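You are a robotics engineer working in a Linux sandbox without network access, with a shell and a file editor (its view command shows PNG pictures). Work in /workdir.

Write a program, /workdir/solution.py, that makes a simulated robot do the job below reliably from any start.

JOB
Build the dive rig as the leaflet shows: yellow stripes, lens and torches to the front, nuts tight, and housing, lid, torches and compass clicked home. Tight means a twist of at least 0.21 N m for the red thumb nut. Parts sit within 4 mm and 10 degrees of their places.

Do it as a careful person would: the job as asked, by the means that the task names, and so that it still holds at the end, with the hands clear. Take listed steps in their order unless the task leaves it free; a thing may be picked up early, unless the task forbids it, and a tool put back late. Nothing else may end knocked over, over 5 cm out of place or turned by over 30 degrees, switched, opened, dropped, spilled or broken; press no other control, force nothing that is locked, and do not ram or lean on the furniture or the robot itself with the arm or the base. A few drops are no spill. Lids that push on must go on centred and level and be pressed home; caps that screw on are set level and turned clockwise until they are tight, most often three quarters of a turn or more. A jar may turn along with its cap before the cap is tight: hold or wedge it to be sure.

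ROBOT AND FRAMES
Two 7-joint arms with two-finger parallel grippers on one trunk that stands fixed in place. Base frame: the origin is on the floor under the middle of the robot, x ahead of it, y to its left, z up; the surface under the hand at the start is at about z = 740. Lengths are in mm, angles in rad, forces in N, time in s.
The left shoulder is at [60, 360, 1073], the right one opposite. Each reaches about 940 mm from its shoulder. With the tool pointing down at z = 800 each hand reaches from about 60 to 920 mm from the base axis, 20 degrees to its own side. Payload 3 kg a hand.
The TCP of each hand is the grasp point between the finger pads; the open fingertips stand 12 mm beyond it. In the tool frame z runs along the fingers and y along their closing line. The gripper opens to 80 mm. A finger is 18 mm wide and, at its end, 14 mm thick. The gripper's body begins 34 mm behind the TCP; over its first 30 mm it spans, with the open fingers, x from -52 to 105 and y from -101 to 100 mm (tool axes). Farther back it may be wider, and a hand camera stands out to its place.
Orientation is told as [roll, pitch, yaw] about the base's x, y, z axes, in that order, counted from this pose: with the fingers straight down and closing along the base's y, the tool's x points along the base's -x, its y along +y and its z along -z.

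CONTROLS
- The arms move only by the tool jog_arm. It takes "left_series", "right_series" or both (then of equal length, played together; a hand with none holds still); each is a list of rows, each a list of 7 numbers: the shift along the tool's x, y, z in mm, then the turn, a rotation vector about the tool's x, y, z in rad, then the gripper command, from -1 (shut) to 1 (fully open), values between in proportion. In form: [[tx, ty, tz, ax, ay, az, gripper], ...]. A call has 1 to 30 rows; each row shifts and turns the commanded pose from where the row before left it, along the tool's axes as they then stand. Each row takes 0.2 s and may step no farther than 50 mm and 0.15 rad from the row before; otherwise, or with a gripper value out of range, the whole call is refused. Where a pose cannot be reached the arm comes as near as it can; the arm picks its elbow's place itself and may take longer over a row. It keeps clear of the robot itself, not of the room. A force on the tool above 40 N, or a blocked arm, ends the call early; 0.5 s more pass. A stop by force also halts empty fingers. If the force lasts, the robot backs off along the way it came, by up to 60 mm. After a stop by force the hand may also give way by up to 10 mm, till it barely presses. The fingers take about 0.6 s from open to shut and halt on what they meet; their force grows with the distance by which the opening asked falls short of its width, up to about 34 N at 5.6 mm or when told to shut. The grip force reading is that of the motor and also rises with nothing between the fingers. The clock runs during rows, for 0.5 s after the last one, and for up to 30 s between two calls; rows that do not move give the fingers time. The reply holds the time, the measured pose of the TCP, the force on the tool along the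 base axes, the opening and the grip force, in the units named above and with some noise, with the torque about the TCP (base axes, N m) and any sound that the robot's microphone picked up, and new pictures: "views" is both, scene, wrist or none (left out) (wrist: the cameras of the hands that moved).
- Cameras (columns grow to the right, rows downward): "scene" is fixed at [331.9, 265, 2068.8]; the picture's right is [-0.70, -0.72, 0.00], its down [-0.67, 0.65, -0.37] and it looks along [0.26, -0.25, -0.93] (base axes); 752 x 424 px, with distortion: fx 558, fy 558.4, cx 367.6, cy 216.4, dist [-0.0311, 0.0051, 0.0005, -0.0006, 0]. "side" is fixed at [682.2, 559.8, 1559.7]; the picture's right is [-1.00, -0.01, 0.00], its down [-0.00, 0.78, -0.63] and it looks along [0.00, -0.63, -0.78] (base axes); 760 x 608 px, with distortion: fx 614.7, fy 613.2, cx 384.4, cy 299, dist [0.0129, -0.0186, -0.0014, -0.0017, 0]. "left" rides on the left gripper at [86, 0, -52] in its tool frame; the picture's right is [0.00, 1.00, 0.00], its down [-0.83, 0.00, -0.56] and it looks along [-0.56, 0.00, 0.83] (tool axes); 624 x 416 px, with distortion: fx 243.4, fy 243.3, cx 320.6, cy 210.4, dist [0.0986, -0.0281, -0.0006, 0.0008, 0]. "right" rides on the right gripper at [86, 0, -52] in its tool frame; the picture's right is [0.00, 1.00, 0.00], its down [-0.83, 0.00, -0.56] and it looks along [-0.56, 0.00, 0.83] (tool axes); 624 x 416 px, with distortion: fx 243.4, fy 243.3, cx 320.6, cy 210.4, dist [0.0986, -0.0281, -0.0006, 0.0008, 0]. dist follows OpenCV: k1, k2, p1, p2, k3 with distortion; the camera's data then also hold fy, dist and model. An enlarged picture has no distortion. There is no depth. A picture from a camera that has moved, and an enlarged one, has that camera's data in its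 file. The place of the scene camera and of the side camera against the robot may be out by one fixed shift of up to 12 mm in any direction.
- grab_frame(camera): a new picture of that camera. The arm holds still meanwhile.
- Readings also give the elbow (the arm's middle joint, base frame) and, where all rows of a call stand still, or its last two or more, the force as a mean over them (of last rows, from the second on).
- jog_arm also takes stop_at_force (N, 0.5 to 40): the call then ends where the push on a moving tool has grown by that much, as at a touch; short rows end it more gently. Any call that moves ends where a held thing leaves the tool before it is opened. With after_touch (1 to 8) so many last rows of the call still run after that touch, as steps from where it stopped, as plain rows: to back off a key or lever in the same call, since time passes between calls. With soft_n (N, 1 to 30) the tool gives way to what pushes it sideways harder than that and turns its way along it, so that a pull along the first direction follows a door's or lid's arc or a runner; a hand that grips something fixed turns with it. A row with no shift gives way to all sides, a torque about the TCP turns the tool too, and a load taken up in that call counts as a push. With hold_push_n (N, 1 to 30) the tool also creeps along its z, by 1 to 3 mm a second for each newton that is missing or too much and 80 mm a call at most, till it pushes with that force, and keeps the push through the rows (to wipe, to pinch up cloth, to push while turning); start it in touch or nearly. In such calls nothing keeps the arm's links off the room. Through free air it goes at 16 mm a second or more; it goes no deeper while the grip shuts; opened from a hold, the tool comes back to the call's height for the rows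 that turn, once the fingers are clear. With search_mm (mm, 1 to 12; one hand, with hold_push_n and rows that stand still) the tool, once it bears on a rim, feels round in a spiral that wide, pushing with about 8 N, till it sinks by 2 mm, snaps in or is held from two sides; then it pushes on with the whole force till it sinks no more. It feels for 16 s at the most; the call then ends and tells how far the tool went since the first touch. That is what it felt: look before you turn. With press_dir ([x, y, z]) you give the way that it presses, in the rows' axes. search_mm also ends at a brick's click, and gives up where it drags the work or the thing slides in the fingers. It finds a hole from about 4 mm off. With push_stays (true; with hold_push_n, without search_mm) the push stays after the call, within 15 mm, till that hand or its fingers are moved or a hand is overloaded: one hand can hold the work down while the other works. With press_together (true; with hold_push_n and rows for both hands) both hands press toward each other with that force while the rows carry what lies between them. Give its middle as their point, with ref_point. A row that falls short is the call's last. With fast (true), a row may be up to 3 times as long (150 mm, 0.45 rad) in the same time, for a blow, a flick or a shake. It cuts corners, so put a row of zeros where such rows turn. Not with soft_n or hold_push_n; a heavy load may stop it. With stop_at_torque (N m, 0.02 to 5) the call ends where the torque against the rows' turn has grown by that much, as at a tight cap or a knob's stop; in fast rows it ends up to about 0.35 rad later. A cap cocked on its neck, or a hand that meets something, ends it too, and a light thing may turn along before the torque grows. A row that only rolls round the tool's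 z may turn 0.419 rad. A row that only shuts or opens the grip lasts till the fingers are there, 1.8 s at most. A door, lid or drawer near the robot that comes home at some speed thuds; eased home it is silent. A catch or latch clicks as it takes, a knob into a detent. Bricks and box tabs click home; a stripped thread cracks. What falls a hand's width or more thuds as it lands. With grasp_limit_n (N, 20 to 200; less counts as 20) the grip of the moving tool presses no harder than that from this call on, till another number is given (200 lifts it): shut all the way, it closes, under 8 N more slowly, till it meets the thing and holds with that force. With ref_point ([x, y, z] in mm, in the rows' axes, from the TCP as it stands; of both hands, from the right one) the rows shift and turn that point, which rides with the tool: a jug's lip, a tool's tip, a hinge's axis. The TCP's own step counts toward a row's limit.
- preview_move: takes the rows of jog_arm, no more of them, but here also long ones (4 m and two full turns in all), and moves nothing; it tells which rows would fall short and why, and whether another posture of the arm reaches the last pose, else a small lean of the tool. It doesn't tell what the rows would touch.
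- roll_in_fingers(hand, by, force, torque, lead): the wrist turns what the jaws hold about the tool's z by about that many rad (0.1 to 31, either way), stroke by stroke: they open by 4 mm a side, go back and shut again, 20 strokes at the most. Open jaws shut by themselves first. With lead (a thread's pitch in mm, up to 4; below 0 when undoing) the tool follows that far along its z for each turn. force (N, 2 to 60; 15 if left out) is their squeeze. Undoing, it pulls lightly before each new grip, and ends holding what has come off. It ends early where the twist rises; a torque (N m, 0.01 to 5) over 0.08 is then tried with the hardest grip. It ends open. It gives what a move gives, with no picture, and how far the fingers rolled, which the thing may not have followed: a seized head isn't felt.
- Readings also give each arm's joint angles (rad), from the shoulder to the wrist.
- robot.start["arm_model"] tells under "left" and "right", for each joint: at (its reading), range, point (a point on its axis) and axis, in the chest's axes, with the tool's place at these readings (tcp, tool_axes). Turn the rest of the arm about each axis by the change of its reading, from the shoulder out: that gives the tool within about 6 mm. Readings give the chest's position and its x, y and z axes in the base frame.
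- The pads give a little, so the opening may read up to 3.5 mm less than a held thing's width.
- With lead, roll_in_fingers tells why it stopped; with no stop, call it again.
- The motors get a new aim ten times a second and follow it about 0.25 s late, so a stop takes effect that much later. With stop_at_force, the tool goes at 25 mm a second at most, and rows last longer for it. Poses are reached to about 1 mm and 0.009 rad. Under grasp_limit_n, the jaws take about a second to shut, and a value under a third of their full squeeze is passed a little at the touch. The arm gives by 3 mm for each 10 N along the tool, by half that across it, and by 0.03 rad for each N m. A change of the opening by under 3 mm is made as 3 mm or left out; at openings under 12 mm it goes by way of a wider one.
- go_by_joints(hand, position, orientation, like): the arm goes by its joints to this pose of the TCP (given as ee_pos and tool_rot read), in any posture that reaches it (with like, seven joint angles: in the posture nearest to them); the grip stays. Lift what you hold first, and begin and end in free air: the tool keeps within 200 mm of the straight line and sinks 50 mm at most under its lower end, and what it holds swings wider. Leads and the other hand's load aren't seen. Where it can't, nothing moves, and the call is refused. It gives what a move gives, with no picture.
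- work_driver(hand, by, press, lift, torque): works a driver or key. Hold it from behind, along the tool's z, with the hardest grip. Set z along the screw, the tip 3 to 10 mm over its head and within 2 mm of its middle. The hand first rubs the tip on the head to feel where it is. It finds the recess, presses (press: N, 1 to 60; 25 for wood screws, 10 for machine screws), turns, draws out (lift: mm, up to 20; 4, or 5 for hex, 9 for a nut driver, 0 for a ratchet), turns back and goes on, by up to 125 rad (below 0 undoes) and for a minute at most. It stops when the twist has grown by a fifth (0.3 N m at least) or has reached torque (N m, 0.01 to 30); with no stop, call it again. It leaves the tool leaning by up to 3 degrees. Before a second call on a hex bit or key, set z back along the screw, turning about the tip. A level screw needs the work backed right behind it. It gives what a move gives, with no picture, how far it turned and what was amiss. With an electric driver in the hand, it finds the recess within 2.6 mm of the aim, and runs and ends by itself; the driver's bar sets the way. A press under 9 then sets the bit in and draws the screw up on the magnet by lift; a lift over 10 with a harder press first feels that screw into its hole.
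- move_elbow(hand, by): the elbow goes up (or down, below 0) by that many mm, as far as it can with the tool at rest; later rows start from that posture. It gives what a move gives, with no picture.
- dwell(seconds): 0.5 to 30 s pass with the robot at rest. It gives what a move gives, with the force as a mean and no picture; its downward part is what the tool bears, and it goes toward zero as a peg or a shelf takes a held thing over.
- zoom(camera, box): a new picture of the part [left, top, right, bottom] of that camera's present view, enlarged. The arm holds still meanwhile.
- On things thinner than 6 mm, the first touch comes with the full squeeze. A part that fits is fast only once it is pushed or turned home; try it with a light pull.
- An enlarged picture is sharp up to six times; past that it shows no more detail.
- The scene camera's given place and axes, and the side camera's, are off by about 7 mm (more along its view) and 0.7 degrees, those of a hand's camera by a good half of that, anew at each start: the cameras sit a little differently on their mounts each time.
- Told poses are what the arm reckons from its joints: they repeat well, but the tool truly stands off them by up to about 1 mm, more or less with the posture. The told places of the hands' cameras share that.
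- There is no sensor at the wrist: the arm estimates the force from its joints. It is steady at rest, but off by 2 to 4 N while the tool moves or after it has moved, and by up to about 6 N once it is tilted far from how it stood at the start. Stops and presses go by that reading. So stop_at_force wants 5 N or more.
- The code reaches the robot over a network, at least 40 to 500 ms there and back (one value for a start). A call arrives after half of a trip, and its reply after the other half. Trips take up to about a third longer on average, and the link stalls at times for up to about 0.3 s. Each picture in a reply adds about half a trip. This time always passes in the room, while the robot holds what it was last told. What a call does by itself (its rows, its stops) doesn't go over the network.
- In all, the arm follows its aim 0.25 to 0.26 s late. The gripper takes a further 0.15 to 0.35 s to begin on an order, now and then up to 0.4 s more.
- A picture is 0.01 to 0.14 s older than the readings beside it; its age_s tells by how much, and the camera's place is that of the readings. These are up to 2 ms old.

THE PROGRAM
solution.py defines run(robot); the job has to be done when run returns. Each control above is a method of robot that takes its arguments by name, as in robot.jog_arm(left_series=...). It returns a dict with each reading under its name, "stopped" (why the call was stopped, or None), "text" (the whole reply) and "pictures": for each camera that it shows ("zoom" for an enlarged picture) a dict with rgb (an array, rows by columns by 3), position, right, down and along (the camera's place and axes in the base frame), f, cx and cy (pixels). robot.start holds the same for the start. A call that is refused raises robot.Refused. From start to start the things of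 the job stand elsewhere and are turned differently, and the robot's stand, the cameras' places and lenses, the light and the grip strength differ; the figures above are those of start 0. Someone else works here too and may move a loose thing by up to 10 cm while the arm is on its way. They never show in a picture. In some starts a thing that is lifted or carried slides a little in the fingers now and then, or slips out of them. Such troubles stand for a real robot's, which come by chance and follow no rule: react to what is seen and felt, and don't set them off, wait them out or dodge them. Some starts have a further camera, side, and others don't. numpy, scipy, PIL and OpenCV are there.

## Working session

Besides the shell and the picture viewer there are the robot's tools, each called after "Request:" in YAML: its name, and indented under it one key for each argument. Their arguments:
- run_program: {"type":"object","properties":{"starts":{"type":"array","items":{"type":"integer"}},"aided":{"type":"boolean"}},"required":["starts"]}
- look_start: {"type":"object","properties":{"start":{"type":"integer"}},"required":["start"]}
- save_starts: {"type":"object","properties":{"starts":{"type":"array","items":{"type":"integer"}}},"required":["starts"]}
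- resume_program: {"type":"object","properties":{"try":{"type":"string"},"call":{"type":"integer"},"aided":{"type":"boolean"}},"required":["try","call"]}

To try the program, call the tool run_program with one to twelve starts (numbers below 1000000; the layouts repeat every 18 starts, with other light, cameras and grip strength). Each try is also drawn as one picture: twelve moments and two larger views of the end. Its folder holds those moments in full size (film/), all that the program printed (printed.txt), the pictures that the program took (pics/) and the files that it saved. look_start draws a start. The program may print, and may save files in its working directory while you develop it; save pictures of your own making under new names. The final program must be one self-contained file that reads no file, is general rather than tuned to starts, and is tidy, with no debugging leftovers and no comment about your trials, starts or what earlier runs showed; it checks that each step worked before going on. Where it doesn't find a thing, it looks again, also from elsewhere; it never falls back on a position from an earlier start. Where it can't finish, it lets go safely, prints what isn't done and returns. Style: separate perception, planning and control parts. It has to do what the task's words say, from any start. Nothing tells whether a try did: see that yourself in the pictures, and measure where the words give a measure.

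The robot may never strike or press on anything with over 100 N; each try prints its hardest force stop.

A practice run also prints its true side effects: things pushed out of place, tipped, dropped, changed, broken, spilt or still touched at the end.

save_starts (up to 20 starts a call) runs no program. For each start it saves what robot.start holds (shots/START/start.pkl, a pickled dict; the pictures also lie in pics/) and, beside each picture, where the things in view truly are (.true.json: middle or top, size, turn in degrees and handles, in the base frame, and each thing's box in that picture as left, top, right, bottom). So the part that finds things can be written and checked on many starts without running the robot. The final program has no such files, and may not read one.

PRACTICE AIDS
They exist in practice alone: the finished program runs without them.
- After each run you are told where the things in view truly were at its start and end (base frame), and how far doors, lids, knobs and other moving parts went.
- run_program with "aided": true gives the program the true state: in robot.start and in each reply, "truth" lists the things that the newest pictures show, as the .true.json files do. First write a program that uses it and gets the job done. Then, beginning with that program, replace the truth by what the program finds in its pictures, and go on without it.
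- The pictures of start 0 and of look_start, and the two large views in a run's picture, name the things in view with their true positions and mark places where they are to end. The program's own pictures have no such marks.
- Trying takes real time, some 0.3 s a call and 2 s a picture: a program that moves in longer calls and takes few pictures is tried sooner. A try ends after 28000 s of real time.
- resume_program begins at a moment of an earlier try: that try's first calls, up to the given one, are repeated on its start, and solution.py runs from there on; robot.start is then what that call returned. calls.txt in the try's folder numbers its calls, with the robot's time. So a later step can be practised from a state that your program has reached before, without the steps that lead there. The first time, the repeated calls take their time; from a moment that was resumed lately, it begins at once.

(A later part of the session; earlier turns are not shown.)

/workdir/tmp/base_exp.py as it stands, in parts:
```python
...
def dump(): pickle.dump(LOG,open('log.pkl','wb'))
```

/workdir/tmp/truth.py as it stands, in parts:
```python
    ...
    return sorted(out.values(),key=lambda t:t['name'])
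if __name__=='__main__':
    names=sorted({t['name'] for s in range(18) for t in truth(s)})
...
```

View /workdir/tmp/m1.png

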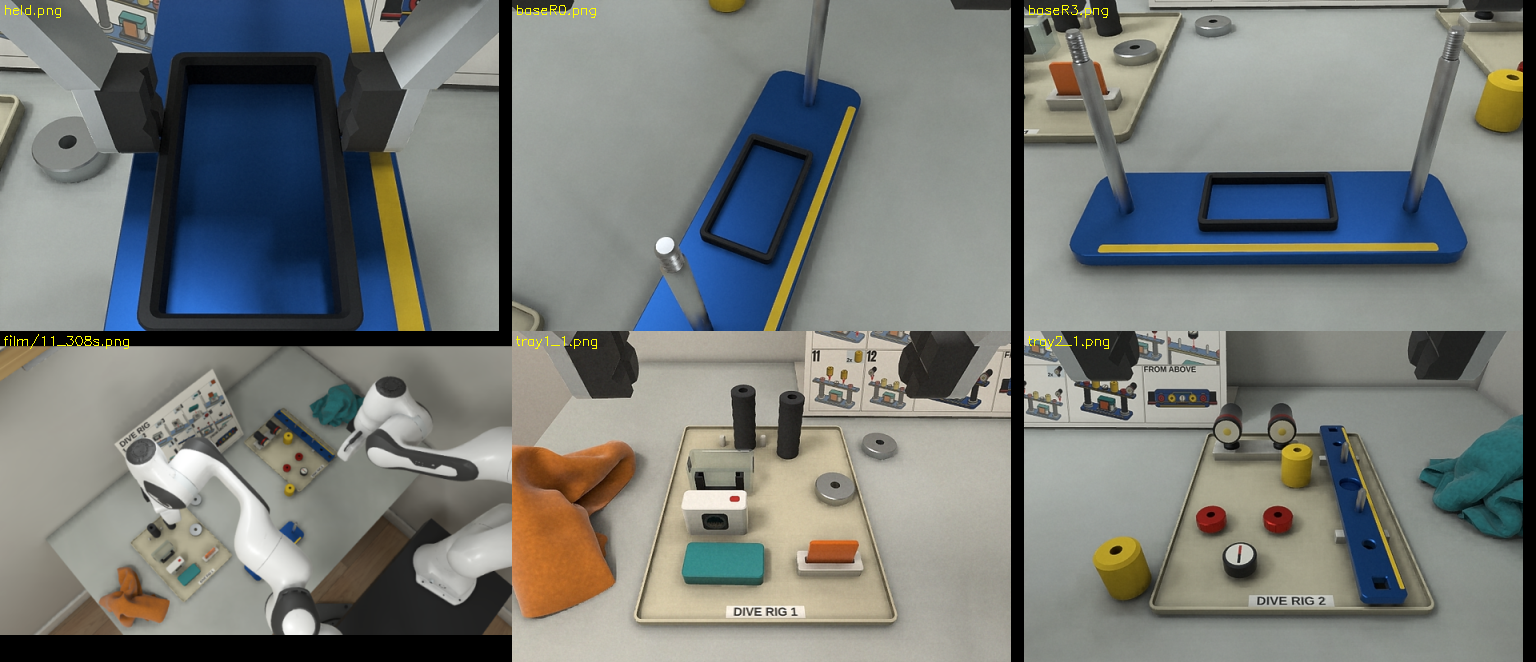

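```bash
mkdir -p /workdir/src; cd /workdir; cat > src/10_geometry.py <<'E'
# ----------------------------------------------------------------------------
# Geometry: poses are 4 x 4 matrices, lengths are mm
# ----------------------------------------------------------------------------

UP = np.array([0.0, 0.0, 1.0])
TOOL_DOWN = np.diag([-1.0, 1.0, -1.0, 1.0])


def pose(x=0.0, y=0.0, z=0.0, yaw=0.0, pitch=0.0, roll=0.0):
    T = np.eye(4)
    T[:3, :3] = Rotation.from_euler("xyz", [roll, pitch, yaw]).as_matrix()
    T[:3, 3] = x, y, z
    return T


def twist(step):
    """The pose for a shift (first three numbers) and a rotation vector."""
    T = np.eye(4)
    T[:3, :3] = cv2.Rodrigues(np.array(step[3:6], float))[0]
    T[:3, 3] = step[:3]
    return T


def inv(T):
    out = np.eye(4)
    out[:3, :3] = T[:3, :3].T
    out[:3, 3] = -T[:3, :3].T @ T[:3, 3]
    return out


def apply(T, points):
    return np.asarray(points, float) @ T[:3, :3].T + T[:3, 3]


def shifted(T, by):
    out = T.copy()
    out[:3, 3] += by
    return out


def raised(T, by):
    return shifted(T, by * UP)


def placed(T, position):
    out = T.copy()
    out[:3, 3] = position
    return out


def nudged(T, step):
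    """T shifted, and turned about its own origin, along the outer axes."""
    return placed(twist(step) @ T, T[:3, 3] + step[:3])


def turn_between(A, B):
    """The rotation vector, in the outer axes, that turns A into B."""
    return Rotation.from_matrix(B[:3, :3] @ A[:3, :3].T).as_rotvec()


def blend(A, B, share):
    return nudged(A, share * np.r_[B[:3, 3] - A[:3, 3], turn_between(A, B)])


def gap_between(A, B):
    return float(norm(A[:3, 3] - B[:3, 3]))


def heading(T):
    return float(np.arctan2(T[1, 0], T[0, 0]))


def lean(T):
    return float(np.arccos(np.clip(T[2, 2], -1, 1)))


def wrap(angle):
    return (angle + pi) % (2 * pi) - pi


def unit(v):
    return v / np.maximum(norm(v, axis=-1, keepdims=True), 1e-9)


def box_distance(points, centre, half):
    """Signed distance from points to an upright box."""
    d = np.abs(points - centre) - half
    return norm(np.maximum(d, 0), axis=-1) + np.minimum(d.max(axis=-1), 0)
E
cat > src/20_shapes.py <<'E'
# ----------------------------------------------------------------------------
# Shapes: every thing is a union of profiles swept round a rectangle
# ----------------------------------------------------------------------------

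COLOURS = ("any", "clear", "steel", "white", "black", "blue", "yellow", "red",
           "orange", "teal", "beige")
ANY, CLEAR, STEEL, WHITE, BLACK, BLUE, YELLOW, RED, ORANGE, TEAL, BEIGE = range(11)


@dataclass
class Solid:
    """A profile of (radius, height) points, swept round a rectangle's outline.

    The profile runs up the outer wall. With a core of zero the solid is round.
    ends is "caps", "loop" (a tube) or "hole" (a pocket in another solid).
    """
    colour: object
    profile: list
    core: tuple = (0.0, 0.0)
    at: np.ndarray = field(default_factory=pose)
    ends: str = "caps"


def slab(colour, size, z, corner=0.3, bevel=0.0, at=None):
    """A block from height z[0] to z[1] with round corners and bevelled rims."""
    low, high = z
    profile = [(corner, low), (corner, high)]
    if bevel:
        profile = [(corner - bevel, low), (corner, low + bevel),
                   (corner, high - bevel), (corner - bevel, high)]
    return Solid(colour, profile, (size[0] / 2 - corner, size[1] / 2 - corner),
                 pose() if at is None else at)


def outline(core, radius, steps=8):
    """The corners of a rounded rectangle, and the outward way of each side."""
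    corner = max(radius, 0.0)
    half = np.maximum(np.array(core) + radius - corner, 0.0)
    angle = (np.arange(4)[:, None] + np.linspace(0, 1, steps + 1)) * pi / 2
    signs = np.repeat([[1, 1], [-1, 1], [-1, -1], [1, -1]], steps + 1, axis=0)
    angle = angle.ravel()
    points = signs * half + corner * np.c_[np.cos(angle), np.sin(angle)]
    middle = (angle + np.r_[angle[1:], 2 * pi]) / 2
    return points, np.c_[np.cos(middle), np.sin(middle)]


def along_ring(points, spacing):
    """Evenly spaced points on a closed line, with the side each lies on."""
    sides = np.roll(points, -1, axis=0) - points
    ends = np.r_[0, np.cumsum(norm(sides, axis=1))]
    count = max(int(round(ends[-1] / spacing)), 8)
    s = (np.arange(count) + 0.5) * ends[-1] / count
    side = np.clip(np.searchsorted(ends, s) - 1, 0, len(points) - 1)
    return points[side] + unit(sides[side]) * (s - ends[side])[:, None], side


class Shape:
    """Sample points of a thing's edges and surface, and its triangles."""

    def __init__(self, solids, spacing=2.0):
        self.solids = solids
        edges, surface, triangles = [], [], []
        for number, solid in enumerate(solids):
            self._sweep(number, solid, spacing, edges, surface, triangles)
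        (self.edge, self.tangent, self.left, self.right, self.edge_colours,
         self.crease, self.tag) = (np.concatenate(c) for c in zip(*edges))
        self.surface, self.normal, self.colour = (np.concatenate(c) for c in zip(*surface))
        self.triangles, self.facing, self.opaque = (np.concatenate(c) for c in zip(*triangles))
        self.low, self.high = self.edge.min(axis=0), self.edge.max(axis=0)
        self.middle = (self.low + self.high) / 2
        self.radius = float(norm(self.edge - self.middle, axis=1).max())
        self._drop_covered_surface()

    @staticmethod
    def _sweep(number, solid, spacing, edges, surface, triangles):
        profile = [tuple(map(float, p)) for p in solid.profile]
        inner = -min(solid.core)
        if solid.ends == "caps":
            profile = [(inner, profile[0][1])] + profile + [(inner, profile[-1][1])]
        elif solid.ends == "loop":
            profile = profile + profile[:1]
        else:
            profile = [(profile[0][0] + 0.3, profile[0][1])] + profile
        count = len(profile) - 1
        colours = np.broadcast_to(solid.colour, count)
        R = solid.at[:3, :3]
        way = outline(solid.core, 1.0)[1]

        def ring(radius, z):
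            flat = outline(solid.core, radius)[0]
            return apply(solid.at, np.c_[flat, np.full(len(flat), z)])

        def add_edges(points, tangent, left, right, pair, crease, index):
            n = len(points)
            edges.append((points, unit(tangent), left, right, np.tile(pair, (n, 1)),
                          np.full(n, crease), np.tile([number, index], (n, 1))))

        rings = [ring(*p) for p in profile]
        steps = np.diff(profile, axis=0)
        flat = unit(np.c_[steps[:, 1], -steps[:, 0]])
        normals = [np.c_[way * n[0], np.full(len(way), n[1])] @ R.T for n in flat]
        for j in range(count):
            a, b, length = rings[j], rings[j + 1], norm(steps[j])
            a2, b2 = np.roll(a, -1, axis=0), np.roll(b, -1, axis=0)
            if solid.ends != "hole":
                faces = np.concatenate([np.stack([a, a2, b2], 1), np.stack([a, b2, b], 1)])
                keep = norm(np.cross(faces[:, 1] - faces[:, 0], faces[:, 2] - faces[:, 0]), axis=1) > 1e-6
                triangles.append((faces[keep], np.tile(normals[j], (2, 1))[keep],
                                  np.full(keep.sum(), colours[j] != CLEAR)))
                rows = max(int(round(length / (1.6 * spacing))), int(length > 1.8))
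                for share in (np.arange(rows) + 0.5) / max(rows, 1):
                    points, side = along_ring(ring(*(profile[j] + share * steps[j])), 1.6 * spacing)
                    surface.append((points, normals[j][side], np.full(len(side), colours[j])))
                rows = int(round(length / spacing)) if abs(flat[j, 0]) > 0.3 else 0
                for share in (np.arange(rows) + 0.5) / max(rows, 1):
                    add_edges(a + share * (b - a), b - a, np.roll(normals[j], 1, axis=0),
                              normals[j], [colours[j]] * 2, False, -1)
            if j > 0 or solid.ends == "loop":
                crease = flat[j] @ flat[j - 1] < 0.9 or colours[j] != colours[j - 1]
                points, side = along_ring(a, spacing)
                add_edges(points, (a2 - a)[side], normals[j][side], normals[j - 1][side],
                          [colours[j], colours[j - 1]], crease, j - (solid.ends != "loop"))

    def _drop_covered_surface(self):
        """Leave out surface points that lie under a stripe or in another solid."""
        keep = np.ones(len(self.surface), bool)
        for solid in self.solids:
            radius, z = np.array(solid.profile, float).T
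            if solid.ends == "loop":
                continue
            local = apply(inv(solid.at), self.surface + 0.05 * self.normal)
            out = box_distance(local[:, :2], 0, np.array(solid.core)) - radius.min()
            top = z.max() + (0.5 if solid.ends == "hole" else 0)
            keep &= ~((out < 0) & (local[:, 2] > z.min()) & (local[:, 2] < top))
        self.surface, self.normal, self.colour = self.surface[keep], self.normal[keep], self.colour[keep]
E
cat > src/00_head.py <<'E'
"""Builds the dive rig of the leaflet with a two-armed robot."""

from dataclasses import dataclass, field
from functools import cached_property, lru_cache
from itertools import product

import cv2
import numpy as np
from numpy import pi
from numpy.linalg import norm
from scipy.ndimage import gaussian_filter1d
from scipy.spatial import cKDTree
from scipy.spatial.transform import Rotation
E
cat > src/30_view.py <<'E'
# ----------------------------------------------------------------------------
# Perception: pictures
# ----------------------------------------------------------------------------

# Hue (degrees), its tolerance, and the least saturation of the coloured parts.
HUES = {BLUE: (215, 16, 0.45), YELLOW: (49, 10, 0.5), RED: (1, 11, 0.5),
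        ORANGE: (23, 10, 0.55), TEAL: (179, 16, 0.35)}


def ramp(value, zero, one):
    return np.clip((value - zero) / (one - zero), 0, 1)


class View:
    """A picture, with the place and lens of its camera."""

    def __init__(self, picture, correction=None, grey=None):
        self.rgb = np.asarray(picture["rgb"])
        axes = np.column_stack([picture["right"], picture["down"], picture["along"]])
        self.told = placed(twist(np.r_[0, 0, 0, Rotation.from_matrix(axes).as_rotvec()]),
                           picture["position"])
        self.pose = self.told if correction is None else self.told @ correction
        self.focal = np.array([picture["f"], picture.get("fy", picture["f"])], float)
        self.centre = np.array([picture["cx"], picture["cy"]], float)
        self.grey = np.full(3, 150.0) if grey is None else grey
        self.size = np.array(self.rgb.shape[1::-1])
        self.blockers = []
        if picture.get("dist") is not None:
            K = np.array([[self.focal[0], 0, self.centre[0]],
                          [0, self.focal[1], self.centre[1]], [0, 0, 1]])
            self.rgb = cv2.undistort(self.rgb, K, np.array(picture["dist"], float))

    def pixels(self, local):
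        """Where points, given in the camera's frame, show in the picture."""
        return local[..., :2] / np.maximum(local[..., 2:], 1.0) * self.focal + self.centre

    def project(self, points):
        return self.pixels(apply(inv(self.pose), points))

    def inside(self, uv, margin=3):
        return ((uv > margin) & (uv < self.size - 1 - margin)).all(axis=-1)

    def on_plane(self, uv, z):
        """The points at height z that show at these pixels."""
        rays = np.c_[(uv - self.centre) / self.focal, np.ones(len(uv))] @ self.pose[:3, :3].T
        reach = (z - self.pose[2, 3]) / np.minimum(rays[:, 2], -1e-3)
        return self.pose[:3, 3] + rays * reach[:, None]

    @cached_property
    def balanced(self):
        """The picture, smoothed and scaled so that the table top is grey 1."""
        return cv2.GaussianBlur(self.rgb.astype(np.float32), (0, 0), 0.7) / self.grey.astype(np.float32)

    @cached_property
    def tone(self):
        """Brightness on a scale on which dark and light edges count alike."""
        return np.sqrt(self.balanced + np.float32(0.04))

    @cached_property
    def colours(self):
        """For each pixel and each of COLOURS, how well they match (0 to 1)."""
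        hue, sat, value = cv2.split(cv2.cvtColor(self.balanced, cv2.COLOR_RGB2HSV))
        out = np.ones(hue.shape + (len(COLOURS),), np.float32)
        for colour, (middle, width, least) in HUES.items():
            off = np.abs((hue - middle + 180) % 360 - 180)
            out[..., colour] = (ramp(off, 1.5 * width, width) * ramp(sat, least - 0.15, least)
                                * ramp(value * sat, 0.04, 0.09))
        dull = ramp(value * sat, 0.36, 0.24)
        out[..., BLACK] = ramp(value, 0.65, 0.48) * ramp(value * sat, 0.15, 0.09)
        out[..., WHITE] = dull * ramp(value, 0.5, 0.75)
        out[..., STEEL] = out[..., CLEAR] = dull * ramp(value, 0.25, 0.45)
        warm = ramp(np.abs(hue - 45), 40, 25)
        out[..., BEIGE] = warm * ramp(sat, 0.06, 0.12) * ramp(sat, 0.5, 0.4) * ramp(value, 0.4, 0.6)
        return out

    def match(self, uv, colour):
        """How well the pixels at uv match the colours that are expected there."""
        col = np.clip(np.rint(uv[..., 0]).astype(int), 0, self.size[0] - 1)
        row = np.clip(np.rint(uv[..., 1]).astype(int), 0, self.size[1] - 1)
        return self.colours[row, col, colour]


def hidden(points, blockers, slack=1.5):
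    """Which points (camera frame) lie behind one of the (shape, pose, glass) blockers."""
    out = np.zeros(len(points), bool)
    if not len(points):
        return out
    depth = np.maximum(points[:, 2], 1.0)
    uv = points[:, :2] / depth[:, None]
    low, high = uv.min(axis=0), uv.max(axis=0)
    for shape, T, see_through in blockers:
        middle = apply(T, shape.middle)
        if middle[2] - shape.radius > depth.max() or middle[2] + shape.radius < 0:
            continue
        eye = inv(T)[:3, 3]
        front = np.einsum("ij,ij->i", shape.facing, eye - shape.triangles[:, 0]) > 0
        faces = apply(T, shape.triangles[front & (shape.opaque | (not see_through))])
        faces = faces[faces[..., 2].min(axis=1) > 5]
        flat = faces[..., :2] / faces[..., 2:]
        lo, hi = flat.min(axis=1), flat.max(axis=1)
        near = ((hi > low) & (lo < high)).all(axis=1)
        faces, flat, lo, hi = faces[near], flat[near], lo[near], hi[near]
        i, k = np.nonzero((uv[:, :1] > lo[:, 0]) & (uv[:, :1] < hi[:, 0])
                          & (uv[:, 1:] > lo[:, 1]) & (uv[:, 1:] < hi[:, 1]))
        d = flat[k] - uv[i, None]
        a, b = d[:, [1, 2, 0]], d[:, [2, 0, 1]]
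        weights = a[..., 0] * b[..., 1] - a[..., 1] * b[..., 0]
        weights /= weights.sum(axis=1, keepdims=True) + 1e-18
        nearness = (weights / faces[k, :, 2]).sum(axis=1)
        out[i[(weights > 0).all(axis=1) & (nearness * (depth[i] - slack) > 1)]] = True
    return out


def thinned(indices, most):
    if len(indices) <= most:
        return indices
    return indices[np.linspace(0, len(indices) - 1, most).astype(int)]


class Sighting:
    """The edges and surface of a shape that a view should show at a pose.

    The pose leads from the shape to the camera; blockers are (shape, pose)
    pairs, likewise in the camera's frame.
    """

    def __init__(self, view, shape, T, blockers=(), most=700):
        self.view, self.shape, self.T = view, shape, T
        self.blockers = [(shape, T, False)] + [(s, P, True) for s, P in blockers]
        self.eye = inv(T)[:3, 3]
        ray = self.eye - shape.edge
        left = np.einsum("ij,ij->i", shape.left, ray) > 0
        right = np.einsum("ij,ij->i", shape.right, ray) > 0
        chosen = np.flatnonzero((left != right) | (left & shape.crease))
        self.expected = len(chosen)
        chosen = self._seen(shape.edge, chosen, most)
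        self.index, self.points = chosen, shape.edge[chosen]
        self.uv = view.pixels(apply(T, self.points))
        ahead = view.pixels(apply(T, self.points + 0.1 * shape.tangent[chosen]))
        self.along = unit(ahead - self.uv)
        self.across = np.c_[self.along[:, 1], -self.along[:, 0]]
        facing = np.c_[left[chosen], right[chosen]]
        self.sides = np.where(facing, shape.edge_colours[chosen], ANY)
        self.rim = facing[:, 0] != facing[:, 1]

    def _seen(self, points, chosen, most):
        local = apply(self.T, points[chosen])
        chosen = thinned(chosen[self.view.inside(self.view.pixels(local)) & (local[:, 2] > 10)], most)
        return chosen[~hidden(apply(self.T, points[chosen]), self.blockers)]

    def surface(self, most=200):
        """Pixels of the shape's visible surface, and their colours."""
        shape = self.shape
        square = np.einsum("ij,ij->i", shape.normal, unit(self.eye - shape.surface)) > 0.25
        chosen = self._seen(shape.surface, np.flatnonzero(square & (shape.colour != ANY)), most)
        return self.view.pixels(apply(self.T, shape.surface[chosen])), shape.colour[chosen]

    def scan(self, reach):
        """Look across each edge, reach pixels to either side, for edges in the picture.

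        Leaves the steps at which they were found and their strength.
        """
        steps = np.arange(-reach - 2, reach + 3, dtype=np.float32)
        line = self.uv[:, None] + steps[None, :, None] * self.across[:, None]
        rows = []
        for side in (-2.0, -1.0, 0.0, 1.0, 2.0):
            at = (line + side * self.along[:, None]).astype(np.float32)
            rows.append(cv2.remap(self.view.tone, at[..., 0], at[..., 1], cv2.INTER_LINEAR,
                                  borderMode=cv2.BORDER_REPLICATE))
        mean = sum(rows) / 5
        slope = norm(mean[:, 2:] - mean[:, :-2], axis=2) / 2
        askew = norm(rows[3] - rows[1], axis=2)[:, 2:-2] / 2
        before, here, after = slope[:, :-2], slope[:, 1:-1], slope[:, 2:]
        peak = (here >= before) & (here > after)
        strength = peak * ramp(here, 0.004, 0.02) * ramp(here / (askew + 0.004), 1.0, 2.5)
        line = line[:, 2:-2]
        for side, sign in ((0, 2.0), (1, -2.0)):
            probe = line + sign * self.across[:, None]
            strength *= 0.3 + 0.7 * self.view.match(probe, self.sides[:, side, None])
        self.strength = strength * self.view.inside(line)
        self.steps = steps[2:-2] + 0.5 * peak * (before - after) / (before - 2 * here + after - 1e-9)
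        self.reach = reach

    def nearest(self, shift, width):
        """The picture's edge near each shifted model edge, and how sure it is."""
        off = self.steps - shift[:, None]
        weight = self.strength * np.exp(-0.5 * (off / width) ** 2)
        total = weight.sum(axis=1)
        return (weight * off).sum(axis=1) / (total + 1e-9), total / (total + 0.15)

    def shifts(self, T):
        """How far each edge moves across itself when the pose becomes T."""
        return np.einsum("ij,ij->i", self.view.pixels(apply(T, self.points)) - self.uv, self.across)
E
cat > src/31_fit.py <<'E'
# ----------------------------------------------------------------------------
# Perception: fitting shapes to pictures
# ----------------------------------------------------------------------------

@dataclass
class Fit:
    """Fitted numbers, with the shares of edges and of colours that agree."""
    x: np.ndarray
    edges: float
    colours: float
    count: int
    spread: np.ndarray
    pose: np.ndarray = None

    @property
    def score(self):
        return self.edges * self.colours


def coarse_step(sightings, slopes, x, sigma):
    """The best of many trial steps, from wide to narrow, for edges that move linearly."""
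    rng = np.random.default_rng(0)
    chosen = [thinned(np.arange(len(s.uv)), 320 // len(sightings) + 20) for s in sightings]
    J = np.concatenate([slope[c] for slope, c in zip(slopes, chosen)]) * sigma
    strength = np.concatenate([s.strength[c] for s, c in zip(sightings, chosen)])
    reach, rows = sightings[0].reach, np.arange(len(J))
    best, scale = np.zeros((1, len(x))), 1.2
    swing = float(np.sqrt((J ** 2).sum(axis=1).mean()))
    while True:
        width = max(0.2 * scale * swing, 1.0)
        table = gaussian_filter1d(strength, width, axis=1, mode="constant") * width * 2.5
        table = np.pad(np.minimum(table, 1), ((0, 0), (1, 1)))
        trials = np.r_[best, best[rng.integers(len(best), size=2000)]
                       + scale * rng.standard_normal((2000, len(x)))]
        column = np.clip(np.rint(trials @ J.T).astype(int) + reach + 1, 0, 2 * reach + 2)
        score = table[rows, column].mean(axis=1) - 0.002 * ((trials + x / sigma) ** 2).sum(axis=1)
        best = trials[np.argsort(-score)[:40]]
        if scale * swing < 1.5:
            return best[0] * sigma
        scale *= 0.55


def fit(layout, sigma, rounds=3, search=True):
    """The numbers at which shapes agree best with the edges in their pictures.

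    layout(x) lists (view, shape, pose, blockers) as Sighting takes them; sigma
    tells how far each number may be from zero.
    """
    sigma = np.asarray(sigma, float)
    x = np.zeros(len(sigma))
    for turn in range(rounds):
        sightings = [Sighting(*entry) for entry in layout(x)]
        used = [k for k, s in enumerate(sightings) if len(s.uv) > 3]
        sightings = [sightings[k] for k in used]
        if not sightings:
            return Fit(x, 0.0, 0.0, 0, sigma)
        probes = [layout(x + 0.01 * step) for step in np.diag(sigma)]
        slopes = [np.column_stack([s.shifts(p[k][2]) for p in probes]) / (0.01 * sigma)
                  for k, s in zip(used, sightings)]
        J = np.concatenate(slopes)
        wide = search and turn < 2
        narrow = 1.0 if turn == 0 else 0.3
        swing = np.percentile(norm(J * sigma, axis=1), 80)
        for s in sightings:
            s.scan(int(np.clip(2.5 * narrow * swing, 7, 90)) if wide else 7)
        step = coarse_step(sightings, slopes, x * narrow, sigma * narrow) if wide else 0 * x
        for width in (2.0, 1.5, 1.2, 1.0, 1.0, 0.8, 0.8, 0.8):
            found = [s.nearest(slope @ step, width) for s, slope in zip(sightings, slopes)]
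            off, weight = (np.concatenate(c) for c in zip(*found))
            H = J.T @ (J * weight[:, None]) + np.diag(4 / sigma ** 2)
            step = step + np.linalg.solve(H, J.T @ (weight * off) - 4 * (x + step) / sigma ** 2)
        x = x + step
    matches = np.concatenate([s.view.match(*s.surface()) for s in sightings])
    return Fit(x, float(weight.mean() / 0.85), float(matches.mean()) if len(matches) else 0.0,
               len(weight), 2 * np.sqrt(np.diag(np.linalg.inv(H))))


def fit_pose(views, shape, guess, sigma, others=(), frame=None, **options):
    """Refine a shape's pose in the base frame.

    sigma is given for shifts along and turns about the axes of frame (the base
    frame if left out), the turns being about the frame's origin (else about
    the shape's middle). others are (shape, pose) pairs that may hide it.
    """
    if frame is None:
        frame = pose(*apply(guess, shape.middle))
    sigma = np.asarray(sigma, float)
    free = sigma > 0
    cameras = [inv(view.pose) for view in views]
    blockers = [[(s, C @ T) for s, T in list(others) + view.blockers]
                for view, C in zip(views, cameras)]
    local = inv(frame) @ guess

    def moved(x):
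        step = np.zeros(6)
        step[free] = x
        return frame @ twist(step) @ local

    def layout(x):
        T = moved(x)
        return [(v, shape, C @ T, b) for v, C, b in zip(views, cameras, blockers)]

    result = fit(layout, sigma[free], **options)
    result.pose = moved(result.x)
    return result
E
cat > src/21_parts.py <<'E'
# The parts. Each stands on z = 0 with its length along x and its front to -y.

POST = 92.0
PIN = 46.0
SOCKET = 134.0
FORWARD = pose(roll=pi / 2)


def both(x):
    return pose(-x), pose(x)


def tube(colour, outer, inner, height, bevel=1.0):
    return Solid(colour, [(outer - bevel, 0), (outer, bevel), (outer, height - bevel),
                          (outer - bevel, height), (inner, height), (inner, 0)], ends="loop")


SHAPES = {
    "base": Shape([
        slab(BLUE, (240, 76), (0, 10), 14, 1),
        slab(YELLOW, (200, 6), (9.9, 10.3), 2, at=pose(y=-32)),
        Solid(BLACK, [(5, 10), (5, 17), (4, 18), (1.8, 18), (0.3, 16.5), (0.3, 10)], (38, 19),
              pose(y=3), "loop"),
        *[Solid(STEEL, [(5, 10), (5, 114), (4, 116), (4, 129.5), (3, 131)], at=T) for T in both(POST)],
    ]),
    "housing": Shape([
        Solid(CLEAR, [(5, 0), (5, 38), (1.5, 38), (0, 36), (0, 3)], (33, 14), ends="loop"),
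        *[slab(BLACK, (8, 9), (9, 34), at=T @ pose(y=-23.5)) for T in both(22)],
        slab(BLACK, (52, 9), (9, 11), at=pose(y=-23.5)),
        *[slab(BLACK, (1, 14), (24, 36), at=T) for T in both(38)],
    ]),
    "camera": Shape([
        slab(WHITE, (64, 26), (0, 44), 5, 1),
        slab(RED, (10, 8), (43.9, 44.3), 3.5, at=pose(22)),
        slab(BLACK, (26, 26), (12.9, 13.3), 5, at=pose(z=24) @ FORWARD),
    ]),
    "lid": Shape([slab(TEAL, (76, 38), (0, 16), 5, 1)]),
    "filter": Shape([slab(ORANGE, (44, 40), (-2, 2), 4, at=pose(z=20) @ FORWARD)]),
    "weight": Shape([tube(STEEL, 23, 5.7, 12)]),
    "grip": Shape([Solid(BLACK, [(14, 0), (14.5, 1), (14.5, 83), (14, 84), (5.7, 84), (5.7, 0)], ends="loop")]),
    "bar": Shape([
        slab(BLUE, (296, 36), (0, 10), 5, 1),
        slab(YELLOW, (280, 3), (9.9, 10.3), 1, at=pose(y=-15.5)),
        *[Solid(STEEL, [(4, 10), (4, 33), (3, 35)], at=T) for T in both(PIN)],
        *[Solid(ANY, [(6.7, 10), (5.7, 9), (5.7, 0)], at=T, ends="hole") for T in both(POST)],
        *[Solid(ANY, [(1.5, 10), (0.5, 9), (0.5, 0)], (5, 5), T, "hole") for T in both(SOCKET)],
        Solid(ANY, [(11.5, 10), (10.5, 9), (10.5, 4)], ends="hole"),
    ]),
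    "nut": Shape([Solid(RED, [(9, 0), (9, 3), (15, 4), (15, 15), (14, 16), (4.2, 16), (4.2, 0)], ends="loop")]),
    "compass": Shape([
        Solid([BLACK] * 6 + [WHITE], [(10, 0), (10, 5), (15, 5), (15, 19), (14, 20), (12, 20)]),
        slab(RED, (2.4, 10), (19.9, 20.2), at=pose(y=5)),
        slab(BLACK, (2.4, 10), (19.9, 20.2), at=pose(y=-5)),
    ]),
    "float": Shape([tube(YELLOW, 18, 4.7, 44, 2)]),
    "torch": Shape([
        Solid([BLACK] * 5 + [RED, BLACK, BLACK, BLACK, WHITE, YELLOW],
              [(14, -28), (15, -27), (15, 10), (18, 15), (18, 17), (18, 21), (18, 26.5), (16.5, 28), (15, 28), (5, 28)],
              at=pose(z=44) @ FORWARD),
        Solid(BLACK, [(10, 9), (10, 12), (6, 15), (6, 30)]),
        slab(BLACK, (10, 10), (0, 9)),
    ]),
}
E
cat > tmp/dev.py <<'E'
import glob,pickle,sys,json,os
def load(upto='99'):
    g={'__name__':'lib'}
    import types; m=types.ModuleType('lib'); sys.modules['lib']=m
    for f in sorted(glob.glob('/workdir/src/*.py')):
        if os.path.basename(f)[:2]<=upto: exec(compile(open(f).read(),f,'exec'),m.__dict__)
    return m
lib=load()
from lib import *
def overlay(view,items,scale=2,others=(),crop=None,col=(0,255,0)):
    im=cv2.resize(view.rgb[:,:,::-1],None,fx=scale,fy=scale,interpolation=cv2.INTER_CUBIC).copy()
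    C=inv(view.pose); alluv=[]
    for k,(sh,T) in enumerate(items):
        s=Sighting(view,sh,C@T,[(a,C@b) for j,(a,b) in enumerate(items) if j!=k]+[(a,C@b) for a,b in list(others)+view.blockers],most=3000)
        for u in (s.uv+0.5)*scale-0.5: cv2.circle(im,(int(u[0]*16),int(u[1]*16)),12,col,-1,cv2.LINE_AA,4)
    return im[::-1,::-1].copy()
def sheet(ims,out,cols=2,labels=None):
    h=max(i.shape[0] for i in ims); w=max(i.shape[1] for i in ims); rows=(len(ims)+cols-1)//cols
    M=np.zeros((rows*h,cols*w,3),np.uint8)
    for k,i in enumerate(ims):
        r,c=divmod(k,cols); M[r*h:r*h+i.shape[0],c*w:c*w+i.shape[1]]=i
        if labels: cv2.putText(M,str(labels[k]),(c*w+3,r*h+16),0,0.55,(0,255,255),1,cv2.LINE_AA)
    cv2.imwrite(out,M)
def ring_report(views,shape,T,others=(),reach=12,width=3.0,minn=25):
    """fit each ring's radius, height, and (x,y) offsets, core"""
    acc={}
    for v in views:
        C=inv(v.pose); s=Sighting(v,shape,C@T,[(a,C@b) for a,b in others],most=6000)
        if len(s.uv)<3: continue
        s.scan(reach); tag=shape.tag[s.index]
        for key in {tuple(t) for t in tag}:
            m=(tag==key).all(1); sol=shape.solids[key[0]]; Rm=sol.at[:3,:3]
            t=shape.tangent[s.index[m]]; out=np.cross(t,Rm[:,2])
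            if key[1]<0: out=unit(shape.left[s.index[m]]+shape.right[s.index[m]])
            ol=out@Rm; P=s.points[m]
            dirs=[out,np.tile(Rm[:,2],(m.sum(),1)),np.sign(ol[:,:1])*(abs(ol[:,:1])>.05)*Rm[:,0],np.sign(ol[:,1:2])*(abs(ol[:,1:2])>.05)*Rm[:,1],np.tile(Rm[:,0],(m.sum(),1)),np.tile(Rm[:,1],(m.sum(),1))]
            J=np.column_stack([((v.pixels(apply(C@T,P+.01*d))-s.uv[m])*s.across[m]).sum(1)/.01 for d in dirs])
            acc.setdefault(key,[]).append((J,s.steps[m],s.strength[m]))
    for key in sorted(acc):
        J,st,w0=(np.concatenate(c) for c in zip(*acc[key])); sol=shape.solids[key[0]]
        if len(J)<minn: continue
        rect=max(sol.core)>0
        sg=np.array([1e-3 if rect else 1,1,1 if rect else 1e-3,1 if rect else 1e-3,1,1]); x=np.zeros(6)
        for wd in [width]*6+[width*.6]*5+[1.2]*5+[.8]*6:
            off=st-(J@x)[:,None]; w=w0*np.exp(-.5*(off/wd)**2); tt=w.sum(1); o=(w*off).sum(1)/(tt+1e-9); ww=tt/(tt+.15)
            H=J.T@(J*ww[:,None])+np.diag(3/sg**2); x=x+np.linalg.solve(H,J.T@(ww*o)-3*x/sg**2)
        pr=sol.profile[key[1]] if key[1]>=0 else (0,0)
        size='half %.2f %.2f'%(sol.core[0]+pr[0]+x[2],sol.core[1]+pr[0]+x[3]) if rect else 'r %.2f'%(pr[0]+x[0])
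        print('  solid %d ring %2d %-14s -> %s z %.2f off %.2f %.2f  n=%d agree %.2f'%(*key,tuple(pr),size,pr[1]+x[1],x[4],x[5],len(J),ww.mean()/.85))
E
cat > tmp/t1.py <<'E'
from dev import *
import time
LOG=pickle.load(open('/workdir/runs/008_start0/log.pkl','rb'))
pics={n:(h,p) for n,h,p,r in LOG}
def calib(hand,guess):
    vs=[View(p) for n,(h,p) in pics.items() if n.startswith('base') and h==hand]
    def layout(x):
        T=nudged(guess,np.r_[x[6:8],0,0,0,x[8]]); return [(v,SHAPES['base'],inv(v.told@twist(x[:6]))@T,[]) for v in vs]
    t=time.time(); f=fit(layout,[3,3,3,.006,.006,.006,1,1,.01],rounds=5); print(hand,f.x.round(4),f.edges,f.colours,f.spread.round(4),time.time()-t)
    for v in vs: v.pose=v.told@twist(f.x[:6])
    return vs,nudged(guess,np.r_[f.x[6:8],0,0,0,f.x[8]]),twist(f.x[:6])
if __name__=='__main__':
    g=pose(487,4,740,-pi/2); out={}
    for hand in ('right','left'):
        vs,T,c=calib(hand,g); out[hand]=c
        ring_report(vs,SHAPES['base'],T,width=2)
    pickle.dump(out,open('/workdir/tmp/cal0.pkl','wb'))
    sheet([overlay(vs[i],[(SHAPES['base'],T)],1.5) for i in (1,3)],'/workdir/tmp/m1.png')
E
cd tmp; python3 t1.py
```

```text
right [ 6.6940e-01 -1.7569e+00  9.8569e+00  1.0000e-03  7.0000e-04  3.3000e-03
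 -6.5330e-01  5.8080e-01 -6.4000e-03] 0.6197523667295662 0.9039669632911682 [0.414  0.224  0.1094 0.0008 0.0016 0.0022 0.0287 0.036  0.0027] 0.922884464263916
  solid 0 ring -1 (0, 0)         -> half 105.61 23.64 z 0.23 off 0.01 0.11  n=56 agree 1.01
  solid 0 ring  1 (14, 1)        -> half 119.63 37.36 z -0.17 off -0.05 0.25  n=851 agree 0.84
  solid 0 ring  2 (14, 9)        -> half 119.61 37.89 z 9.40 off 0.07 -0.04  n=1979 agree 0.85
  solid 0 ring  3 (13, 10)       -> half 119.54 37.83 z 9.39 off 0.09 -0.00  n=2126 agree 0.73
  solid 1 ring  0 (2, 9.9)       -> half 99.89 3.18 z 10.21 off 0.03 -0.90  n=765 agree 1.01
  solid 1 ring  1 (2, 10.3)      -> half 99.78 3.14 z 10.12 off 0.06 -0.88  n=1573 agree 0.89
  solid 2 ring -1 (0, 0)         -> half 38.00 19.17 z 0.00 off 0.07 1.06  n=70 agree 0.91
  solid 2 ring  0 (5, 10)        -> half 42.98 24.00 z 9.92 off 0.02 0.94  n=453 agree 0.88
  solid 2 ring  1 (5, 17)        -> half 42.88 23.84 z 17.34 off 0.02 1.05  n=998 agree 0.93
  solid 2 ring  2 (4, 18)        -> half 41.12 22.69 z 13.62 off -0.03 0.97  n=1016 agree 0.78
  solid 2 ring  3 (1.8, 18)      -> half 41.09 22.63 z 13.61 off -0.04 0.96  n=960 agree 0.79
  solid 2 ring  4 (0.3, 16.5)    -> half 39.49 19.72 z 16.33 off 0.90 0.99  n=920 agree 0.88
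  solid 2 ring  5 (0.3, 10)      -> half 38.74 19.80 z 10.05 off 0.10 0.98  n=497 agree 0.99
  solid 3 ring -1 (0, 0)         -> r -0.09 z -0.35 off 0.12 0.23  n=876 agree 0.86
  solid 3 ring  0 (5, 10)        -> r 4.73 z 9.72 off 0.14 0.09  n=56 agree 0.61
  solid 3 ring  1 (5, 114)       -> r 4.25 z 113.67 off 0.08 0.52  n=60 agree 0.65
  solid 3 ring  2 (4, 116)       -> r 3.56 z 113.44 off -0.17 0.12  n=43 agree 0.68
  solid 3 ring  3 (4, 129.5)     -> r 2.99 z 128.55 off -0.01 0.27  n=49 agree 0.79
  solid 3 ring  4 (3, 131)       -> r 2.90 z 128.59 off -0.02 0.24  n=45 agree 0.77
  solid 4 ring -1 (0, 0)         -> r -0.07 z -2.02 off -0.10 0.17  n=927 agree 0.88
  solid 4 ring  0 (5, 10)        -> r 4.82 z 9.86 off -0.11 -0.10  n=57 agree 0.55
  solid 4 ring  1 (5, 114)       -> r 4.05 z 114.46 off -0.10 0.31  n=72 agree 0.69
  solid 4 ring  2 (4, 116)       -> r 4.01 z 114.63 off -0.26 0.15  n=49 agree 0.56
  solid 4 ring  3 (4, 129.5)     -> r 2.98 z 128.67 off -0.06 0.15  n=66 agree 0.77
  solid 4 ring  4 (3, 131)       -> r 2.89 z 128.70 off -0.07 0.12  n=54 agree 0.74
left [ 3.0940e+00  3.1498e+00  8.2871e+00  8.6000e-03 -2.8000e-03  3.3000e-03
  3.3520e-01 -9.3700e-02 -5.3000e-03] 0.5774412499656462 0.8926879167556763 [0.4299 0.223  0.1339 0.0008 0.0017 0.0024 0.0286 0.044  0.0029] 0.8651061058044434
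  solid 0 ring -1 (0, 0)         -> half 105.56 23.46 z 0.52 off 0.43 0.08  n=46 agree 0.87
  solid 0 ring  1 (14, 1)        -> half 119.42 36.83 z 0.63 off 0.83 -0.52  n=718 agree 0.96
  solid 0 ring  2 (14, 9)        -> half 119.46 37.53 z 10.01 off 0.20 0.12  n=1889 agree 0.73
  solid 0 ring  3 (13, 10)       -> half 119.66 37.06 z 9.03 off -0.11 1.00  n=2039 agree 0.62
  solid 1 ring  0 (2, 9.9)       -> half 98.81 3.58 z 11.18 off -0.94 -0.60  n=754 agree 0.97
  solid 1 ring  1 (2, 10.3)      -> half 99.56 3.06 z 10.21 off -0.13 -0.58  n=1543 agree 0.79
  solid 2 ring -1 (0, 0)         -> half 38.31 19.02 z -0.07 off -0.01 1.33  n=70 agree 0.68
  solid 2 ring  0 (5, 10)        -> half 43.53 23.24 z 10.79 off -0.30 0.24  n=431 agree 0.89
  solid 2 ring  1 (5, 17)        -> half 42.69 23.77 z 17.12 off -0.02 1.31  n=998 agree 0.77
  solid 2 ring  2 (4, 18)        -> half 39.93 22.50 z 17.56 off 0.10 -0.03  n=1016 agree 0.71
  solid 2 ring  3 (1.8, 18)      -> half 40.17 21.57 z 15.58 off -0.60 1.33  n=960 agree 0.61
  solid 2 ring  4 (0.3, 16.5)    -> half 39.82 20.96 z 18.00 off 0.12 1.40  n=920 agree 0.81
  solid 2 ring  5 (0.3, 10)      -> half 38.99 20.48 z 10.45 off 0.43 0.31  n=519 agree 0.85
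  solid 3 ring -1 (0, 0)         -> r -0.14 z -0.65 off 0.81 0.31  n=816 agree 0.71
  solid 3 ring  0 (5, 10)        -> r 4.51 z 10.01 off 0.17 0.08  n=54 agree 0.56
  solid 3 ring  1 (5, 114)       -> r 4.23 z 113.92 off 0.25 0.57  n=50 agree 0.62
  solid 3 ring  2 (4, 116)       -> r 4.03 z 115.54 off 0.68 0.03  n=35 agree 0.52
  solid 3 ring  3 (4, 129.5)     -> r 3.00 z 130.27 off 0.47 -0.23  n=45 agree 0.74
  solid 3 ring  4 (3, 131)       -> r 2.88 z 130.20 off 0.35 -0.22  n=36 agree 0.64
  solid 4 ring -1 (0, 0)         -> r -0.11 z -1.21 off -0.01 0.04  n=908 agree 0.63
  solid 4 ring  0 (5, 10)        -> r 5.14 z 9.87 off 0.12 0.22  n=57 agree 0.38
  solid 4 ring  1 (5, 114)       -> r 4.43 z 113.71 off 0.22 0.69  n=72 agree 0.50
  solid 4 ring  2 (4, 116)       -> r 3.23 z 114.69 off -0.65 -0.70  n=47 agree 0.50
  solid 4 ring  3 (4, 129.5)     -> r 2.89 z 129.22 off -0.48 0.03  n=69 agree 0.51
  solid 4 ring  4 (3, 131)       -> r 2.80 z 129.43 off -0.51 -0.15  n=54 agree 0.45
```

View /workdir/tmp/m1.png

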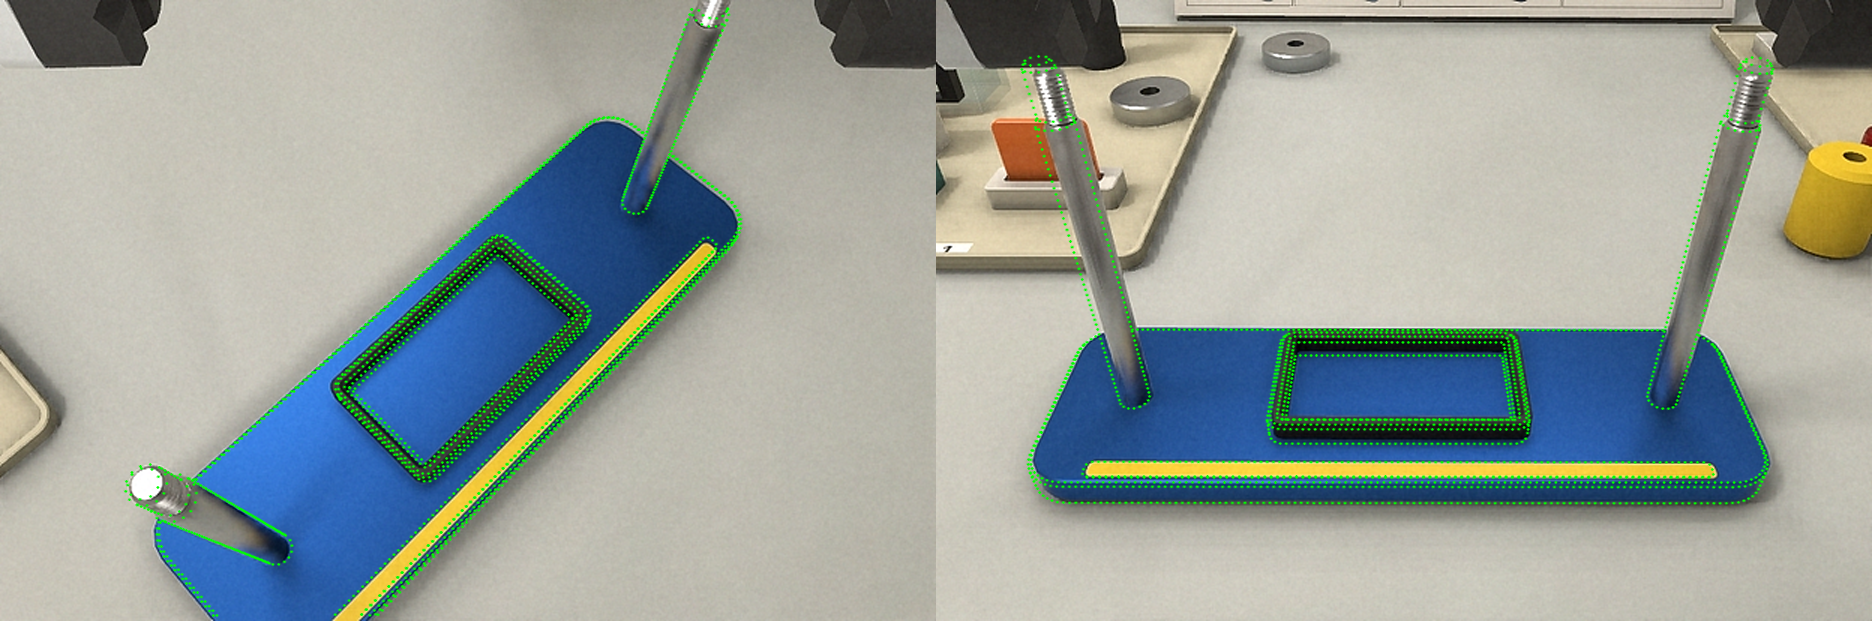

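```bash
cd /workdir; python3 - <<'E'
s=open('src/21_parts.py').read()
s=s.replace("at=pose(y=-32)","at=pose(y=-33)").replace("pose(y=3), \"loop\"","pose(y=4), \"loop\"").replace("[(5, 10), (5, 17), (4, 18), (1.8, 18), (0.3, 16.5), (0.3, 10)]","[(5, 10), (5, 17), (4, 18), (2, 18), (0.8, 16.5), (0.8, 10)]").replace("[(5, 10), (5, 114), (4, 116), (4, 129.5), (3, 131)]","[(5, 10), (5, 114), (4, 115), (4, 129), (3, 130.5)]")
open('src/21_parts.py','w').write(s)
E
cat > tmp/t2.py <<'E'
from dev import *
from scipy.optimize import least_squares
LOG=pickle.load(open('/workdir/runs/008_start0/log.pkl','rb'))
L5=pickle.load(open('/workdir/runs/005_start0/log.pkl','rb'))
cal=pickle.load(open('/workdir/tmp/cal0.pkl','rb'))
S=SHAPES['base']
for hand in ('right','left'):
    vs=[(n,View(p,cal[hand]),0) for n,h,p,r in LOG if n.startswith('base') and h==hand]
    if hand=='right': vs+=[(n,View(p,cal[hand]),1) for n,h,p,r in L5 if n.startswith('spin')]
    G=[pose(487,4,740,-pi/2),pose(729,-49,740,np.radians(3))]
    obs=[]
    for n,v,k in vs:
        f=fit_pose([v],S,G[k],[3,3,3,.01,.01,.01],rounds=4)
        print(n,f.x.round(3),round(f.edges,2),f.count)
        if f.edges>.55: obs.append((v,inv(v.pose)@f.pose,k))
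    P=np.array([[-100,0,10],[100,0,10],[0,30,10],[0,-30,10],[92,0,100],[-92,0,100]])
    for free in (0,1):
      def res(x):
        o=[]
        for v,M,k in obs:
            T=nudged(G[k],np.r_[x[6+3*k:8+3*k],x[12],0,0,x[8+3*k]]); o.append(apply(v.told@twist(x[:6]),apply(M,P)*(1+x[13]*free))-apply(T,P*(1+x[13]*free)))
        return np.r_[np.ravel(o),x[12]*(100 if not free else 0.001),1e-4*x]
      r=least_squares(res,np.zeros(14),loss='soft_l1'); print(hand,r.x.round(4)); print(np.round(r.fun[:len(obs)*18].reshape(-1,6,3).mean(1),2).T)
      if not free: cal[hand]=twist(r.x[:6])
pickle.dump(cal,open('/workdir/tmp/cal0b.pkl','wb'))
E
cd tmp; python3 t2.py
```

```text
baseR0 [-0.637  0.651 -0.493 -0.004 -0.001 -0.006] 0.81 681
baseR1 [-0.392  0.454 -0.223 -0.    -0.    -0.006] 0.75 677
baseR2 [-0.555  0.698  0.113 -0.001  0.003 -0.007] 0.77 685
baseR3 [-0.146  0.58  -0.24  -0.001  0.002 -0.006] 0.78 691
baseR4 [-0.386  0.561  0.029 -0.002 -0.    -0.008] 0.74 680
baseR5 [-0.532  0.522 -0.393  0.003 -0.003 -0.008] 0.75 681
baseR6 [-0.506  0.636 -0.383  0.002  0.004 -0.007] 0.78 676
baseR7 [-0.747  0.628 -0.078 -0.001  0.    -0.006] 0.79 680
spin0 [-0.205  0.055  0.076  0.002 -0.006 -0.003] 0.74 684
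spin1 [ 0.232  0.469 -0.056  0.001  0.001 -0.008] 0.76 680
spin2 [-0.067  1.05  -0.153 -0.002  0.    -0.008] 0.74 677
spin3 [-0.449  0.648 -0.08  -0.001  0.006 -0.008] 0.76 693
spin4 [-0.368  1.095 -0.651  0.005  0.    -0.005] 0.77 678
spin5 [-0.494  0.771 -0.046 -0.003  0.003 -0.007] 0.8 681
spin6 [-0.869  0.893 -0.219 -0.002 -0.001 -0.009] 0.77 684
spin7 [-0.737  0.862  0.434  0.001 -0.001 -0.009] 0.83 685
right [ 6.4700e-02 -2.0853e+00  9.6221e+00 -1.0000e-04  3.1000e-03 -5.0000e-04
 -5.7500e-01  5.4850e-01 -2.2000e-03 -4.3690e-01  8.0840e-01 -2.6000e-03
  0.0000e+00  0.0000e+00]
[[-0.09  0.1  -0.24  0.15  0.08  0.03  0.03 -0.06  0.17  0.27  0.01 -0.39
   0.05  0.07 -0.14 -0.06]
 [ 0.12 -0.04  0.12  0.01 -0.09 -0.11 -0.01 -0.   -0.29 -0.1   0.18 -0.33
   0.21 -0.19  0.14  0.39]
 [-0.32 -0.02  0.29 -0.12  0.24 -0.21 -0.2   0.11  0.16  0.04 -0.03  0.06
  -0.51  0.08 -0.11  0.52]]
right [ 6.4200e-02 -2.0066e+00  9.4223e+00 -1.0000e-04  3.1000e-03 -5.0000e-04
 -5.7160e-01  5.5190e-01 -2.2000e-03 -4.2700e-01  8.1240e-01 -2.6000e-03
  1.0580e-01  4.0000e-04]
[[-0.09  0.12 -0.23  0.13  0.1   0.02  0.02 -0.08  0.18  0.27  0.   -0.4
   0.04  0.07 -0.13 -0.05]
 [ 0.1  -0.06  0.12  0.01 -0.07 -0.1   0.   -0.   -0.28 -0.08  0.19 -0.33
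   0.2  -0.21  0.12  0.38]
 [-0.32 -0.03  0.28 -0.13  0.23 -0.22 -0.2   0.1   0.16  0.04 -0.03  0.06
  -0.5   0.09 -0.11  0.52]]
baseL0 [ 0.516 -0.074 -0.173  0.007 -0.006 -0.006] 0.8 687
baseL1 [ 0.331  0.438 -0.354  0.01  -0.003 -0.007] 0.79 683
baseL2 [ 0.902 -0.23   0.268  0.003  0.006 -0.008] 0.76 683
baseL3 [ 1.432e+00 -1.319e+00  1.000e-02  1.000e-03  5.000e-03 -8.000e-03] 0.77 690
baseL4 [ 0.406  0.17  -0.482 -0.003  0.    -0.009] 0.77 680
baseL5 [ 0.768 -0.025 -0.204 -0.004 -0.003 -0.008] 0.83 681
baseL6 [-1.100e-02  3.202e+00 -2.707e+00  1.000e-03  4.000e-03 -0.000e+00] 0.75 672
baseL7 [ 9.100e-02  2.955e+00 -2.647e+00  1.000e-03  4.000e-03 -1.000e-03] 0.74 672
left [ 4.3679e+00  1.3507e+00  7.3474e+00  3.1000e-03 -4.9000e-03  2.0000e-03
  7.2700e-02  8.0200e-01 -5.7000e-03  0.0000e+00  0.0000e+00  0.0000e+00
  2.0000e-04  0.0000e+00]
[[ 1.26  0.36 -0.12  0.3  -0.64 -0.19 -0.45 -0.33]
 [ 0.14  0.86 -0.25 -1.37 -0.5  -1.4   1.4   1.14]
 [ 0.35  0.34  0.8   0.29  0.23  0.36 -2.14 -2.08]]
left [ 3.66660e+00  1.67520e+00  5.26896e+01  3.10000e-03 -4.30000e-03
  1.30000e-03  3.61300e-01  1.80600e-01 -4.60000e-03 -0.00000e+00
  0.00000e+00  0.00000e+00  9.67110e+00 -1.78000e-01]
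[[ 1.14  0.74 -0.04 -0.46 -0.47 -0.24 -0.18 -0.14]
 [-0.23  0.82 -0.11 -1.19 -0.38 -1.52  1.64  1.41]
 [ 0.56  0.17  0.75  0.07  0.16  0.27 -1.78 -1.78]]
```

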